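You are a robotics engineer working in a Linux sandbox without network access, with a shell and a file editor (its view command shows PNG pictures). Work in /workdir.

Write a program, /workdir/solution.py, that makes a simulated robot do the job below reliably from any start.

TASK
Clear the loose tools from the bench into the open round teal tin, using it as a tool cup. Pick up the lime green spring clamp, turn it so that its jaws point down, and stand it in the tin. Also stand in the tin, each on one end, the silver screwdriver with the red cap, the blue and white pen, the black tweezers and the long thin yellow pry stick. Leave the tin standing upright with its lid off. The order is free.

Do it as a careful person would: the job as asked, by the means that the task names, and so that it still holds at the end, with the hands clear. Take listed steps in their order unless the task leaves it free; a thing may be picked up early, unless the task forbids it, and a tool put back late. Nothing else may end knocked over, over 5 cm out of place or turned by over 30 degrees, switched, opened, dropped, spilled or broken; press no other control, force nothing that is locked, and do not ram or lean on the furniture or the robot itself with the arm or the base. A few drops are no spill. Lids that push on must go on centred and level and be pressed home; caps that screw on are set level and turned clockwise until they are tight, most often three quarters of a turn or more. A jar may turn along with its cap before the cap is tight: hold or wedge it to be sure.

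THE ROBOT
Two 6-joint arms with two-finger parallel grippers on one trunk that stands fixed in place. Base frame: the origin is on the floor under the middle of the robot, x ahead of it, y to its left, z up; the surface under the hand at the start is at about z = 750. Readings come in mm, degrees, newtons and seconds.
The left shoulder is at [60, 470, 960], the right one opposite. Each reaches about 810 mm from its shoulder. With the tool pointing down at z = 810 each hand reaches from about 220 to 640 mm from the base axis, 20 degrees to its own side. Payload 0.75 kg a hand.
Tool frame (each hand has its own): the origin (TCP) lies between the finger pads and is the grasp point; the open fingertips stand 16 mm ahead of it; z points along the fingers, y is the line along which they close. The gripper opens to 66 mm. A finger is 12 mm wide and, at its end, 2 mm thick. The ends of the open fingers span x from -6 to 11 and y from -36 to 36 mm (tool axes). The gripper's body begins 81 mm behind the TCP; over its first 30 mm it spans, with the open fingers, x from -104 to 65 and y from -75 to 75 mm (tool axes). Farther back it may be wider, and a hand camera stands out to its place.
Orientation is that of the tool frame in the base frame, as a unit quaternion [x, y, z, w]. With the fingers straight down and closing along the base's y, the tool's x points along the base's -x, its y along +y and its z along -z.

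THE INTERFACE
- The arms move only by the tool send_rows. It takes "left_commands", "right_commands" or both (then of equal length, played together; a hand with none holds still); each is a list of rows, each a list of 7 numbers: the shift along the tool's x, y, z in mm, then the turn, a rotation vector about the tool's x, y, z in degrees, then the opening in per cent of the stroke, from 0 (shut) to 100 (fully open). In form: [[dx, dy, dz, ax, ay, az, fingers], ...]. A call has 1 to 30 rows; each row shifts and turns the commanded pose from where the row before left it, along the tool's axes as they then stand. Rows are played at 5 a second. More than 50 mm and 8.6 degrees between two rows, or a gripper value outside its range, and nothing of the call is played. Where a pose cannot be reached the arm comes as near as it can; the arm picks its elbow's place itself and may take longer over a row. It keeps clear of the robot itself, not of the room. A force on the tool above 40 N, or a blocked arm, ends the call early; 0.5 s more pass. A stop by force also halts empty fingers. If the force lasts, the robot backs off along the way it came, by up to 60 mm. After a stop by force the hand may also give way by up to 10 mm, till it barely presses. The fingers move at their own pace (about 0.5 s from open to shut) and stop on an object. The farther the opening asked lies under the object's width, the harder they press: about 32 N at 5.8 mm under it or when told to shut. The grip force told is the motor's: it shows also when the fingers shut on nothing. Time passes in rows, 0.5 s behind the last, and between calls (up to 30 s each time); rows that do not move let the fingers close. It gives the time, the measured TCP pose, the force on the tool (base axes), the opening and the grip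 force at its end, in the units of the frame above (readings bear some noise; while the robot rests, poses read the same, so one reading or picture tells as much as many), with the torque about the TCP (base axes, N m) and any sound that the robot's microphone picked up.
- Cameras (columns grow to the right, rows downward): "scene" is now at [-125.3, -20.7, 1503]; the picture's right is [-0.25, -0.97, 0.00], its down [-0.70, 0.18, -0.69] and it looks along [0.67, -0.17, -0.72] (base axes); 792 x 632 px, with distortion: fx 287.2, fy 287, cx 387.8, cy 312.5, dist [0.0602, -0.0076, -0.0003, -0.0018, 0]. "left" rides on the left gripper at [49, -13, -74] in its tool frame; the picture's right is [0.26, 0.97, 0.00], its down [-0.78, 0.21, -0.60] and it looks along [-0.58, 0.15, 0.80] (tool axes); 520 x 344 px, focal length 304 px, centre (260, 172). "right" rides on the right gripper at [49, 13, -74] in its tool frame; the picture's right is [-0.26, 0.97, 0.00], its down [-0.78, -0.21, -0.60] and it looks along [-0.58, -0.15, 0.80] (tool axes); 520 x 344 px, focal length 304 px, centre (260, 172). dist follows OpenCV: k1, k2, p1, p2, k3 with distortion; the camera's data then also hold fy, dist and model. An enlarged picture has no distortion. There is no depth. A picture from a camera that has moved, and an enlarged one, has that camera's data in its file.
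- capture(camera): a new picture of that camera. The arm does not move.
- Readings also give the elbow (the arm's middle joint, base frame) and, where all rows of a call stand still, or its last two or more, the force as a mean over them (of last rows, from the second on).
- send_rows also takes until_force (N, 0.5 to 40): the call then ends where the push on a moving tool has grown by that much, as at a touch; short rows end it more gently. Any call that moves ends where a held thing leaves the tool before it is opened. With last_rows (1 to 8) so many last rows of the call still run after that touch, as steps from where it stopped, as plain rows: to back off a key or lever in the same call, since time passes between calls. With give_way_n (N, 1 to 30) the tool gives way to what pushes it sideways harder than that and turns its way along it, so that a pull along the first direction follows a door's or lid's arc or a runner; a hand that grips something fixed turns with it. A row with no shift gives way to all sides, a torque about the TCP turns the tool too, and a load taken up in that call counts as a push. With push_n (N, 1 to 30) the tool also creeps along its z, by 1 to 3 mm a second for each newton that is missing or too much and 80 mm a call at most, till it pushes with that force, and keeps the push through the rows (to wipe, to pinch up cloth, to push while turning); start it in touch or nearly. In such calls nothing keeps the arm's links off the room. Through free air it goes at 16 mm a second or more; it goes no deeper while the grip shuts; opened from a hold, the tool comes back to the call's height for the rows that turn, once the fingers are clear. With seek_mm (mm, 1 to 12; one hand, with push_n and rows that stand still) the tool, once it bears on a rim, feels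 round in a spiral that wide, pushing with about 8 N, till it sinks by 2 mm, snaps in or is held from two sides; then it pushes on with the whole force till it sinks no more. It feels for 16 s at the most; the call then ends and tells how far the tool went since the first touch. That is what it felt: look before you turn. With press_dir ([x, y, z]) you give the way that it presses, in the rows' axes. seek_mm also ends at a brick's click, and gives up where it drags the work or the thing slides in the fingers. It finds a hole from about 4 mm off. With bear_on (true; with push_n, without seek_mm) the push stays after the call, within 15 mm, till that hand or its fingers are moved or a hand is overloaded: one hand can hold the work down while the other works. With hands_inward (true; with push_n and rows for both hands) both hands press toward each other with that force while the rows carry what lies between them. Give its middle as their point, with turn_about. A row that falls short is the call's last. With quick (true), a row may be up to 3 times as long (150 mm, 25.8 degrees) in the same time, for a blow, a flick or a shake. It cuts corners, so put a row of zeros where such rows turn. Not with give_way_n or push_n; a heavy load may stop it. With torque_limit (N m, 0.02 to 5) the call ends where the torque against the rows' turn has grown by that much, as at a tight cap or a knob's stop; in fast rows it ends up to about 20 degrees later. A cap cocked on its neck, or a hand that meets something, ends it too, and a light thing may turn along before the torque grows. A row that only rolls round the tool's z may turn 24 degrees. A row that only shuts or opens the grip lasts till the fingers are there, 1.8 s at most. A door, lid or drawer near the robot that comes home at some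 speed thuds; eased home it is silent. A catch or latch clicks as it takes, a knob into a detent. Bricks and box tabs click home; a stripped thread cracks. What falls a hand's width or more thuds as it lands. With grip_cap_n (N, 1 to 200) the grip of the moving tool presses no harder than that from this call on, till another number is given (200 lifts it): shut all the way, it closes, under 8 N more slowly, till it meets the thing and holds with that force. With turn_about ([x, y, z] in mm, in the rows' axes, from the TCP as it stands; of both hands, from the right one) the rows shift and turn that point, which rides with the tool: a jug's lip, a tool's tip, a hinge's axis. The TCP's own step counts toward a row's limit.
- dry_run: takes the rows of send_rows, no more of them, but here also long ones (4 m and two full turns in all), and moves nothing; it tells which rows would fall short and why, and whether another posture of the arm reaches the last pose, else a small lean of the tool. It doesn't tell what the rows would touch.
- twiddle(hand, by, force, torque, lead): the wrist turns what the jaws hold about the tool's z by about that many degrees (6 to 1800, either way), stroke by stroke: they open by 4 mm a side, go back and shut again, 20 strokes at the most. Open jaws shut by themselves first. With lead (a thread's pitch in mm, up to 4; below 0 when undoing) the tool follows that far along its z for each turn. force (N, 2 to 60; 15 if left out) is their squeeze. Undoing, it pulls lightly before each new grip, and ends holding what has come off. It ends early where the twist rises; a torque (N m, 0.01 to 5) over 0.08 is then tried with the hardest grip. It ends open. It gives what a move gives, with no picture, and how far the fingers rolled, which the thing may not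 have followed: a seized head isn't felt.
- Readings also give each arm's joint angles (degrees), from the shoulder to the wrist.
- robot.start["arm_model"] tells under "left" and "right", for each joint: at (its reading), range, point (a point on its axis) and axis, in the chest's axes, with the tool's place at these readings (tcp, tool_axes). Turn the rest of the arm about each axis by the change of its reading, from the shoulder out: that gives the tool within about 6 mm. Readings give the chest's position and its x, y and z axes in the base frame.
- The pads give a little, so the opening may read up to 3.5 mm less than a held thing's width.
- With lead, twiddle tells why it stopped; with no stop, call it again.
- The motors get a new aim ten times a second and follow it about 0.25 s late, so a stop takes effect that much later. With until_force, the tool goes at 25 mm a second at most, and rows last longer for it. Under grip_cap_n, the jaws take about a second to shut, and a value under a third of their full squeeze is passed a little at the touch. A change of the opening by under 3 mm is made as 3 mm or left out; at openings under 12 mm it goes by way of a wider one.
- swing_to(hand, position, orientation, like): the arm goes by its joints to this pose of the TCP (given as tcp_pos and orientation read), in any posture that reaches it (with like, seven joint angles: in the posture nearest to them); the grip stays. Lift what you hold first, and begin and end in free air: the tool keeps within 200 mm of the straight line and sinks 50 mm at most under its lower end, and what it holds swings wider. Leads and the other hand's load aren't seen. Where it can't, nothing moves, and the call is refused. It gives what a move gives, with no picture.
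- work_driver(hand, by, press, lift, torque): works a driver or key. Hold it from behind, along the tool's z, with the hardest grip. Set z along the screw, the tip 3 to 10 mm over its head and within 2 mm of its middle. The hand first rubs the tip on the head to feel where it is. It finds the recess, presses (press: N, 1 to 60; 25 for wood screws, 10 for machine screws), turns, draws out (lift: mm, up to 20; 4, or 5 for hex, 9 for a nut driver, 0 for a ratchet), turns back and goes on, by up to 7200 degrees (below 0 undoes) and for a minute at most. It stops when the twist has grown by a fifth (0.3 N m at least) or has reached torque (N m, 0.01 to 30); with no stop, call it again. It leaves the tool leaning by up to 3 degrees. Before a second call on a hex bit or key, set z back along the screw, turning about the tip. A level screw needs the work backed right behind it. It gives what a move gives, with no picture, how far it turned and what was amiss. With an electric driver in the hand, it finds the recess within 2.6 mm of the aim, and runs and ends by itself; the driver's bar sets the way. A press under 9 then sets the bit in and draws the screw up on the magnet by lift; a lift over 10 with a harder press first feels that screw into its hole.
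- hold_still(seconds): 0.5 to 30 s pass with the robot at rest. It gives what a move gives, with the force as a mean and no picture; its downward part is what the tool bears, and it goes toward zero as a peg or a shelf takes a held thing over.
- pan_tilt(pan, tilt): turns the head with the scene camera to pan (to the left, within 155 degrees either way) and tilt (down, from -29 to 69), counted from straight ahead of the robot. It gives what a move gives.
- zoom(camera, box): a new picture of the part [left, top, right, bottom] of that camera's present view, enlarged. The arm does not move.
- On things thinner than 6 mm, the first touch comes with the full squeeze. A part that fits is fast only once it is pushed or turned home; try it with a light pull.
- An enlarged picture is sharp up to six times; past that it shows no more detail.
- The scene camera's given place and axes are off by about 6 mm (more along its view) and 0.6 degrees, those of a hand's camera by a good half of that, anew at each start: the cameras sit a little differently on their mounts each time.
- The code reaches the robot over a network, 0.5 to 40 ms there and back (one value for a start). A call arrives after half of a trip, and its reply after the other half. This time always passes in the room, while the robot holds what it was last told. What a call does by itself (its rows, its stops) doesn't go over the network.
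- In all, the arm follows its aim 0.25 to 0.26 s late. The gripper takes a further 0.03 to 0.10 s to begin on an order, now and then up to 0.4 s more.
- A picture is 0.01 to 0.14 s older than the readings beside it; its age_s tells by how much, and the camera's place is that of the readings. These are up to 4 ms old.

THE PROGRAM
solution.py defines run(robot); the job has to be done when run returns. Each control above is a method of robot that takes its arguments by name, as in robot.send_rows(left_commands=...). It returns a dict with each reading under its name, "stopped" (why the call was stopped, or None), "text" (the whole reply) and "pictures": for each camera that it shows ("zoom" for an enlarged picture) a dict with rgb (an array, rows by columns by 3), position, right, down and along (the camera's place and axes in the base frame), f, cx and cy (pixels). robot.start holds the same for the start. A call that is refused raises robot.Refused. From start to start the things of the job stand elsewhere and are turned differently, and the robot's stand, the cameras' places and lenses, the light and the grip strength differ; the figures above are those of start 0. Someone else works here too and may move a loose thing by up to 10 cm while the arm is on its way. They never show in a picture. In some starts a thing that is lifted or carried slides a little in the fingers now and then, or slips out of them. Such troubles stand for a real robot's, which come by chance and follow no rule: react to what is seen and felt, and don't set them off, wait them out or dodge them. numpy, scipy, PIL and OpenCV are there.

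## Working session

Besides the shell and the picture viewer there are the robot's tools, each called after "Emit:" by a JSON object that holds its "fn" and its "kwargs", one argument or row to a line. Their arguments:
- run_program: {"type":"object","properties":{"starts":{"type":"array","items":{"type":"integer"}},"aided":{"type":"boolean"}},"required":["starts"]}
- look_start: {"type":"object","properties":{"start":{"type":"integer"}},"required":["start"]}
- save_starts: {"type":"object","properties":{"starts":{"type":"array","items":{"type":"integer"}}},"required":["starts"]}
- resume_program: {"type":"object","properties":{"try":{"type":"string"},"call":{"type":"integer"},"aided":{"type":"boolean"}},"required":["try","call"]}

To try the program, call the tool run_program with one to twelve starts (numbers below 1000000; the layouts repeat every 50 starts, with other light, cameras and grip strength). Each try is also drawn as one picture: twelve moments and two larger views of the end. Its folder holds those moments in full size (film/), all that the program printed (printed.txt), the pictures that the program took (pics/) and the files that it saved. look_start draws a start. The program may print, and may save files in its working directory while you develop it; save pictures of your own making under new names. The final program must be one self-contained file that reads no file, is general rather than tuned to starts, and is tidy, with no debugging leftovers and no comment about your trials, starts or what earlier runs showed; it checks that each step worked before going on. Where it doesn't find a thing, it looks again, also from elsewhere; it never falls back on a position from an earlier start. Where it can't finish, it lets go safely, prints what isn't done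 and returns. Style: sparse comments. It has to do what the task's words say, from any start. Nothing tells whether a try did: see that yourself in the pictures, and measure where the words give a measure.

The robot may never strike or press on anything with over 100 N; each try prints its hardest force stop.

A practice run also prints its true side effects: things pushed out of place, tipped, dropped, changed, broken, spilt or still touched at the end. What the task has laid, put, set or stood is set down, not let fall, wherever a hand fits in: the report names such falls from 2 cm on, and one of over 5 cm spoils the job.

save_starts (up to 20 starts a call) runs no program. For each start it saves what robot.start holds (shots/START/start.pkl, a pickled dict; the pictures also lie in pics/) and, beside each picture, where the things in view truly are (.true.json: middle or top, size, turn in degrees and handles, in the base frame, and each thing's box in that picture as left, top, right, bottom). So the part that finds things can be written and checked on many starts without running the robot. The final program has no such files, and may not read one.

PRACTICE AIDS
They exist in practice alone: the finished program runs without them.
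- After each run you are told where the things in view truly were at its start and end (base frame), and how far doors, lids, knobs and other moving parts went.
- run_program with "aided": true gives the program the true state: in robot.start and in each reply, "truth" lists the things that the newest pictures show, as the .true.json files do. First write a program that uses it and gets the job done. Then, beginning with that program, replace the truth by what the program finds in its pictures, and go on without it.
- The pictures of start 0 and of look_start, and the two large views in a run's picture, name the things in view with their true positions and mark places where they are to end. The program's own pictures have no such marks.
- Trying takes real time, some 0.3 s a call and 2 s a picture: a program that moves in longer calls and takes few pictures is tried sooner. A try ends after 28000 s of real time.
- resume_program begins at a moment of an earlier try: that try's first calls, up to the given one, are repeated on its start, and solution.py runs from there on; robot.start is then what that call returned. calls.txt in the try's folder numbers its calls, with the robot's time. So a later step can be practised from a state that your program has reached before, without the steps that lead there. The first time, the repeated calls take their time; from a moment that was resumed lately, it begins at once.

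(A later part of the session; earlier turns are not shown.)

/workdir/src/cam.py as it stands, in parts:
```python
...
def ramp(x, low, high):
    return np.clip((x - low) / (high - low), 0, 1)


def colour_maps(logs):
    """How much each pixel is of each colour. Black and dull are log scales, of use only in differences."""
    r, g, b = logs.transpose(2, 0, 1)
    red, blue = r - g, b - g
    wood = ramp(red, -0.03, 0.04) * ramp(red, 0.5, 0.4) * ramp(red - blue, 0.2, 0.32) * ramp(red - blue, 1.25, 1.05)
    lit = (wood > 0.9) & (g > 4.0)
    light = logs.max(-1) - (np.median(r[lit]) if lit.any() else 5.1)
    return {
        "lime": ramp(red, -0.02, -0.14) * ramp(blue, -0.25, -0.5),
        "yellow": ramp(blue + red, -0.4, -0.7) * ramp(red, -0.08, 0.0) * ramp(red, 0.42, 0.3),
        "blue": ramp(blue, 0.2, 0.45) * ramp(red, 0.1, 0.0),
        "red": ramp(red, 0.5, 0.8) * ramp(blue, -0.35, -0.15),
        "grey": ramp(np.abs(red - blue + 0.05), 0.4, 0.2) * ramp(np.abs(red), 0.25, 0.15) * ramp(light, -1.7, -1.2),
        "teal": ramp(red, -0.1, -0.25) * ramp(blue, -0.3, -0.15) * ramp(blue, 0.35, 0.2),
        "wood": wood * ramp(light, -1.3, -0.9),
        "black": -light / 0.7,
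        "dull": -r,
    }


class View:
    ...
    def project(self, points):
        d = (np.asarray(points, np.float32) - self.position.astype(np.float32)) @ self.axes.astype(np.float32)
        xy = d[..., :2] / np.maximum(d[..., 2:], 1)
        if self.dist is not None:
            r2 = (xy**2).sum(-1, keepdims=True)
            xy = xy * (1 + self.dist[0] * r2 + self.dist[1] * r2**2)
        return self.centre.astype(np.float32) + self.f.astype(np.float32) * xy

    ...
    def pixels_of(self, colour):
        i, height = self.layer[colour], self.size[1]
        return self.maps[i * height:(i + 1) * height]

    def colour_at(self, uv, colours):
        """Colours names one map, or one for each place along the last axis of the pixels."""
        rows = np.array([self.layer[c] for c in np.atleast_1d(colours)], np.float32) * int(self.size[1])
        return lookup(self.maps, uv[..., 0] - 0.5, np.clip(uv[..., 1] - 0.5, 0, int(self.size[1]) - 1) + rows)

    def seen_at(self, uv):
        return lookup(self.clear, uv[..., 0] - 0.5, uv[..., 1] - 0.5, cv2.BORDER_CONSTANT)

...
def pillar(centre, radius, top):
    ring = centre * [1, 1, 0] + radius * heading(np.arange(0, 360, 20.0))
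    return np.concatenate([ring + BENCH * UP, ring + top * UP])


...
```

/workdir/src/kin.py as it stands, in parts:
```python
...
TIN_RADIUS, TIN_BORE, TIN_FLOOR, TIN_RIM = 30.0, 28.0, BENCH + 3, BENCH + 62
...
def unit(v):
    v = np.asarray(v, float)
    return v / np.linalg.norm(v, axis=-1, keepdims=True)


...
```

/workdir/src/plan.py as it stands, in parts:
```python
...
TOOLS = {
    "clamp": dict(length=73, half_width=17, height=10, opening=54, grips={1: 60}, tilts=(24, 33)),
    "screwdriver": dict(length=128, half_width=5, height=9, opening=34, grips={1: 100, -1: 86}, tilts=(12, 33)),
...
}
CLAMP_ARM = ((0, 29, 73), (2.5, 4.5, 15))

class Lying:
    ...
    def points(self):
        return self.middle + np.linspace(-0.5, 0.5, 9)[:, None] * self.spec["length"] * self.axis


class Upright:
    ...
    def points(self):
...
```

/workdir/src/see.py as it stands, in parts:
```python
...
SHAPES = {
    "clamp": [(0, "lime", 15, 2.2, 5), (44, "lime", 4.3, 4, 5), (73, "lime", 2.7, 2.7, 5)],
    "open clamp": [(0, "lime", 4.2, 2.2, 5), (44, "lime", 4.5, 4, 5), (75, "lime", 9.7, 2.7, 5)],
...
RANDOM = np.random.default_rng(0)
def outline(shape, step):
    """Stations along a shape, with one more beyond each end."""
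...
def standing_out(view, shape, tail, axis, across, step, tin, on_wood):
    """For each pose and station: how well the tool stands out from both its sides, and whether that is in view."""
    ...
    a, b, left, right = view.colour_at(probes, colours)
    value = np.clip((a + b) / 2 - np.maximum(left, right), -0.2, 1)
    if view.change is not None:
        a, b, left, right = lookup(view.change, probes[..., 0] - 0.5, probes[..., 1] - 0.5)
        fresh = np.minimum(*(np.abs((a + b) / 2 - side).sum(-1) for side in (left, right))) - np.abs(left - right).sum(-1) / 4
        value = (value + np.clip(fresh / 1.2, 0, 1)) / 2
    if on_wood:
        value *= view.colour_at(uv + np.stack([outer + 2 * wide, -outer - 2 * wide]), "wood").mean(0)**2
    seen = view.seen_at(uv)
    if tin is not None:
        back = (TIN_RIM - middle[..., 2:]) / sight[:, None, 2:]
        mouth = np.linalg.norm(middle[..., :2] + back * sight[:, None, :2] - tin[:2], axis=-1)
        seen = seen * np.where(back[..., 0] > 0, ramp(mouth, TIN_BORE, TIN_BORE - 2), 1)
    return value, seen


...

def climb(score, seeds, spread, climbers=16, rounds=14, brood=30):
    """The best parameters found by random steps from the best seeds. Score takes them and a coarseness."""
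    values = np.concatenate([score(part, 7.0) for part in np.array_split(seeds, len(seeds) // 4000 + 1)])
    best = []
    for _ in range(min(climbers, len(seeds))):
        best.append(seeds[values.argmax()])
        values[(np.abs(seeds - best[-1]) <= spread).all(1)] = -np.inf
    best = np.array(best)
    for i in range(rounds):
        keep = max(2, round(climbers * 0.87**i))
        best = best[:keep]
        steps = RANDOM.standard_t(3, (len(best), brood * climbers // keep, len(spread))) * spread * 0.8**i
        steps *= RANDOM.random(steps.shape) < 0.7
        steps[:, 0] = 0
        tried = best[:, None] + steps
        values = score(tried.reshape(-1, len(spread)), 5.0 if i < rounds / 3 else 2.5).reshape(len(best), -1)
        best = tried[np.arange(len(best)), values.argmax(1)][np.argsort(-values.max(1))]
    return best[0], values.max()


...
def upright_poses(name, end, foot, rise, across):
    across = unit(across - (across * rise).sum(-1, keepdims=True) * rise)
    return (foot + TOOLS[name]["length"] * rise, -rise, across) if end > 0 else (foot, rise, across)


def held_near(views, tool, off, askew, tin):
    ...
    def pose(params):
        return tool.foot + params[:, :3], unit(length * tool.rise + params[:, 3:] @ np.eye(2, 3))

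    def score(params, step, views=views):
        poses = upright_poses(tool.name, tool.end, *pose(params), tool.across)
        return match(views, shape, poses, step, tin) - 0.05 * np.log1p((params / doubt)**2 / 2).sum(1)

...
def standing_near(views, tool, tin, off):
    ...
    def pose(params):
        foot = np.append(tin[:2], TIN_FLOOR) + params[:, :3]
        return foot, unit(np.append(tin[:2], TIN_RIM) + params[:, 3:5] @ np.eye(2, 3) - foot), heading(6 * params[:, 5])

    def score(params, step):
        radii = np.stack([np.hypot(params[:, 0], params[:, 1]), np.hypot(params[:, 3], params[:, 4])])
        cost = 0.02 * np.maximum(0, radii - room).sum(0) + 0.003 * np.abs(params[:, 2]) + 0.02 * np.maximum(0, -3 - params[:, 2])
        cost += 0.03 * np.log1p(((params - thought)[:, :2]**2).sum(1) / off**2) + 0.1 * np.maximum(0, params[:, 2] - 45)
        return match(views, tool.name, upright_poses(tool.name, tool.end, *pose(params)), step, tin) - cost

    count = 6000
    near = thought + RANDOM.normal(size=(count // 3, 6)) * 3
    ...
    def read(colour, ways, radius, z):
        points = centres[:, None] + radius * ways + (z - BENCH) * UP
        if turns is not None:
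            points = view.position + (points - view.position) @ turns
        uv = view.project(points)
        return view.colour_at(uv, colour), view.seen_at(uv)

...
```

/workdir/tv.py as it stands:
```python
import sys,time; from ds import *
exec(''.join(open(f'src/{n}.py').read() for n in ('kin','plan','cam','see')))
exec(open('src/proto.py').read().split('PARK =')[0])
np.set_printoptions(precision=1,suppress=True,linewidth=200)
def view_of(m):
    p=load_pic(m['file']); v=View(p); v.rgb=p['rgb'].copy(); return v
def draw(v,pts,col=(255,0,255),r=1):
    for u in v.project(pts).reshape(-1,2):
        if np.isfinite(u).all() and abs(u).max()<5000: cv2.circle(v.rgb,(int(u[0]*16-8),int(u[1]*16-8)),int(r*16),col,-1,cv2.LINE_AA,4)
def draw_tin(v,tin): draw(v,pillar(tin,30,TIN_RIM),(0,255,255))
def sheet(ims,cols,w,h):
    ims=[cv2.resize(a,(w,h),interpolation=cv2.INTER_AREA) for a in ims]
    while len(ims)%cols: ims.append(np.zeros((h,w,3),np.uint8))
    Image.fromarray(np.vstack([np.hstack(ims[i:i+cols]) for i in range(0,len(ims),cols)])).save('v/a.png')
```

View /workdir/v/a.png

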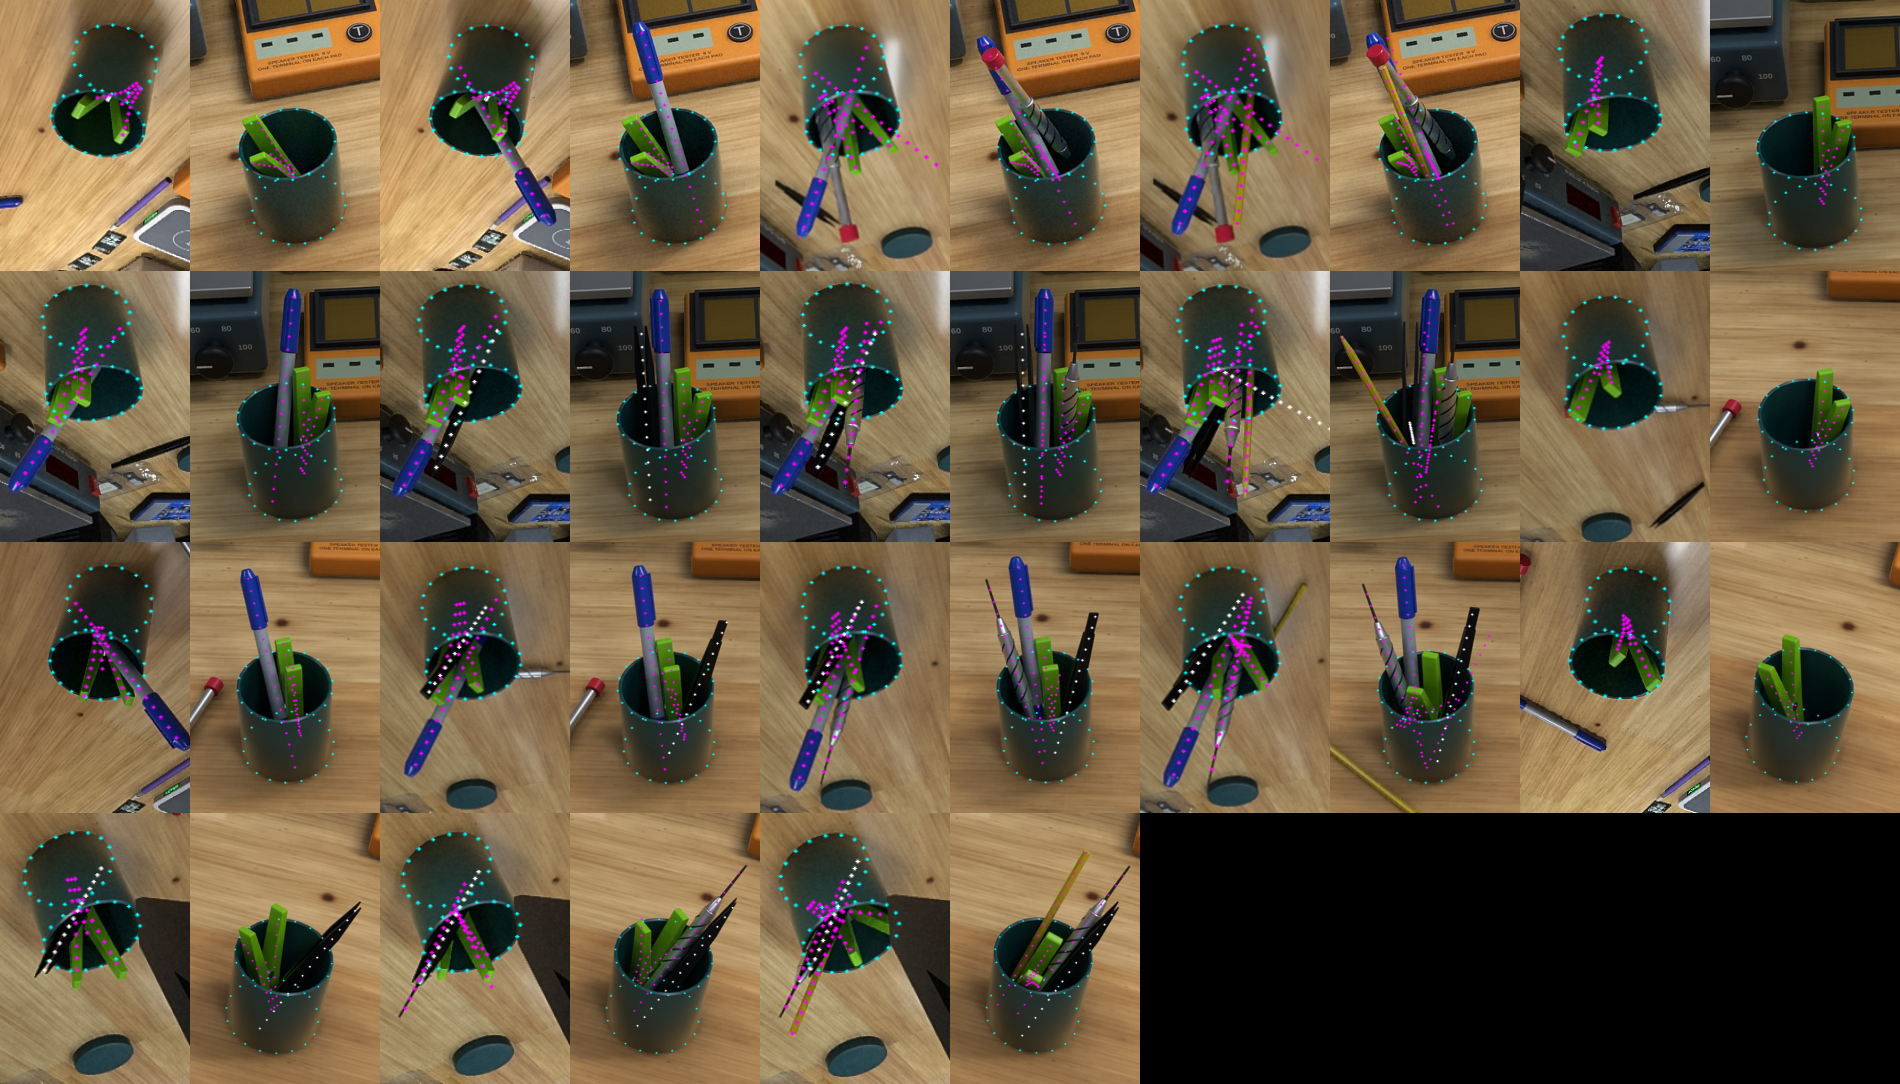

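```bash
cd /workdir; python - <<'E'
s=open('/workdir/src/see.py').read()
a=s.index('    seen = view.seen_at(uv)\n    if tin is not None:'); b=s.index('def climb(')
s=s[:a]+'''    seen = view.seen_at(uv) * np.where(colours == "red", 2.5, 1)
    if tin is not None:
        seen *= over_rim(view, middle, tin) * np.linalg.norm(np.cross(axis, unit(sight)), axis=-1, keepdims=True)
    return value, seen


def over_rim(view, points, tin):
    """Whether the camera sees points that are in or above the tin."""
    sight = view.position - points
    back = (TIN_RIM - points[..., 2]) / sight[..., 2]
    mouth = np.hypot(points[..., 0] + back * sight[..., 0] - tin[0], points[..., 1] + back * sight[..., 1] - tin[1])
    return np.where(back > 0, ramp(mouth, TIN_BORE, TIN_BORE - 2), 1)


def match(views, shape, poses, step, tin=None, on_wood=False):
    """About 0.8 where the views show the whole tool plainly, and below 0 where it is missing."""
    values = []
    for view in views:
        value, seen = standing_out(view, shape, *poses, step, tin, on_wood)
        beyond = (seen * np.maximum(value, 0))[:, [0, -1]].sum(1)
        values.append(((seen * (value - 0.15))[:, 1:-1].sum(1) - beyond) / (value.shape[1] - 2))
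    return (np.mean(values, 0) + np.min(values, 0)) / 2


def clamp_match(views, tin):
    """A measure of how well a clamp in the tin explains the lime there; its arms hide too much for outlines."""
    along, _, spread, _, _ = (a[1:-1] for a in outline("clamp", 5.0))
    patches = []
    for view in views:
        zone = np.zeros_like(view.clear)
        cv2.fillConvexPoly(zone, cv2.convexHull(view.project(pillar(tin, 46, TIN_RIM + 24)).astype(np.int32)), 1)
        v, u = np.nonzero(view.pixels_of("lime") * zone > 0.5)
        patches.append((np.c_[u, v] + 0.5)[RANDOM.permutation(len(u))[:60]])

    def measure(tail, axis, across):
        arms = tail[:, None, None] + along[:, None] * axis[:, None, None] + np.outer([-1, 1], spread)[..., None] * across[:, None, None]
        total = 0
        for view, pixels in zip(views, patches):
            uv = view.project(arms)
            seen = view.seen_at(uv) * over_rim(view, arms, tin)
            total = total + (seen * (view.colour_at(uv, "lime") - 0.8)).mean((1, 2))
            if len(pixels):
                first, span = uv[:, :, None, 0], uv[:, :, None, -1] - uv[:, :, None, 0]
                part = np.clip(((pixels - first) * span).sum(-1) / ((span**2).sum(-1) + 1), 0, 1)
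                apart = np.linalg.norm(pixels - first - part[..., None] * span, axis=-1).min(1)
                apart *= np.linalg.norm(view.position - tin) / view.f[0]
                total = total + (1 / (1 + (apart / 7)**2)).mean(1)
        return total / len(views)

    return measure


'''+s[b:]
s=s.replace('''        return match(views, tool.name, upright_poses(tool.name, tool.end, *pose(params)), step, tin) - cost

    count = 6000''','''        poses = upright_poses(tool.name, tool.end, *pose(params))
        return (lime(*poses) if lime else match(views, tool.name, poses, step, tin)) - cost

    lime = clamp_match(views, tin) if tool.name == "clamp" else None
    count = 6000''')
s=s.replace('''cost = 0.02 * np.maximum(0, radii - room).sum(0) + 0.003 * np.abs(params[:, 2]) + 0.02 * np.maximum(0, -3 - params[:, 2])
        cost += 0.03 * np.log1p''','''cost = 0.01 * np.maximum(0, radii - room).sum(0) + 0.002 * np.abs(params[:, 2]) + 0.01 * np.maximum(0, -3 - params[:, 2])
        cost += 0.015 * np.log1p''')
s=s.replace('- 0.05 * np.log1p((params / doubt)**2 / 2).sum(1)','- 0.025 * np.log1p((params / doubt)**2 / 2).sum(1)')
s=s.replace('''(73, "lime", 2.7, 2.7, 5)''','''(75, "lime", 2.7, 2.7, 5)''')
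open('/workdir/src/see.py','w').write(s)
s=open('/workdir/src/cam.py').read()
s=s.replace('''"lime": ramp(red, -0.02, -0.14) * ramp(blue, -0.25, -0.5),''','''"lime": ramp(red, -0.02, -0.14) * ramp(blue - red, -0.1, -0.3),''')
open('/workdir/src/cam.py','w').write(s)
s=open('/workdir/src/plan.py').read()
s=s.replace('length=73,','length=75,').replace('CLAMP_ARM = ((0, 29, 73), (2.5, 4.5, 15))','CLAMP_ARM = ((0, 31, 75), (2.5, 4.5, 15))').replace('grips={1: 60}','grips={1: 62}')
open('/workdir/src/plan.py','w').write(s)
E
python t4.py 0 9 10 13
```

```text
0 clamp tin 0.72 0.82 | cla 0.94 [0 0 7] z10  0.6s
0 pen tin 0.70 0.80 | cla 0.93 [0 0 4] z7 | pen 0.40 [-1 -3  1] z-0  0.8s
0 screwdriver tin 0.69 0.74 | cla 0.88 [1 1 4] z8 | pen 0.26 [3 2 0] z1 | scr 0.22 [2 9 1] z-0  1.1s
0 stick tin 0.68 0.70 | cla 0.89 [0 1 4] z7 | pen 0.17 [-2 -5  3] z-0 | scr 0.16 [2 5 3] z2 | sti 0.48 [ 0 -1  1] z3  1.3s
9 clamp tin 0.68 0.77 | cla 0.92 [ 2 -1  3] z5  0.6s
9 pen tin 0.62 0.74 | cla 0.94 [2 0 2] z5 | pen 0.30 [2 0 2] z2  0.8s
9 tweezers tin 0.56 0.72 | cla 0.90 [1 0 3] z5 | pen 0.32 [3 1 1] z3 | twe 0.28 [3 1 2] z5  1.1s
9 screwdriver tin 0.59 0.66 | cla 0.84 [0 3 0] z4 | pen 0.32 [-1 -1  3] z3 | twe 0.16 [ 1  0 -2] z-2 | scr 0.12 [ 7 15 -6] z-3  1.3s
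9 stick tin 0.52 0.62 | cla 0.84 [-2  3  3] z6 | pen 0.26 [4 1 0] z2 | twe 0.17 [ 3  0 -2] z1 | scr 0.15 [ 7 16 -6] z-2 | sti 0.46 [ 2  1 -2] z2  1.5s
10 clamp tin 0.69 0.75 | cla 0.94 [-2  0  5] z8  0.6s
10 pen tin 0.70 0.72 | cla 0.91 [-4  0  7] z9 | pen 0.45 [-1  0  3] z2  0.8s
10 tweezers tin 0.64 0.72 | cla 0.89 [-2 -1  4] z6 | pen 0.43 [-1 -1  1] z2 | twe 0.28 [2 0 1] z3  1.0s
10 screwdriver tin 0.59 0.69 | cla 0.87 [-2 -1  5] z7 | pen 0.32 [-1  0  1] z4 | twe 0.31 [3 2 0] z3 | scr 0.28 [-1  2  1] z6  1.3s
10 stick tin 0.61 0.63 | cla 0.92 [-1  0  3] z5 | pen 0.37 [ 3 -1 -1] z3 | twe 0.23 [ 2  1 -1] z4 | scr 0.34 [ 2  0 -2] z4 | sti -0.05 [ -7 -63  62] z0  1.5s
13 clamp tin 0.67 0.76 | cla 0.95 [ 1 -1  7] z11  0.6s
13 tweezers tin 0.63 0.71 | cla 0.94 [-1 -2  6] z9 | twe 0.24 [-3 -3  5] z6  0.8s
13 screwdriver tin 0.61 0.68 | cla 0.86 [-1  0  6] z8 | twe 0.27 [-2 -3  3] z4 | scr 0.16 [ 2 -1  2] z4  1.1s
13 stick tin 0.68 0.61 | cla 0.91 [ 0 -1  4] z7 | twe 0.28 [-1 -2  2] z3 | scr 0.18 [4 1 1] z4 | sti 0.36 [2 1 2] z4  1.3s
```

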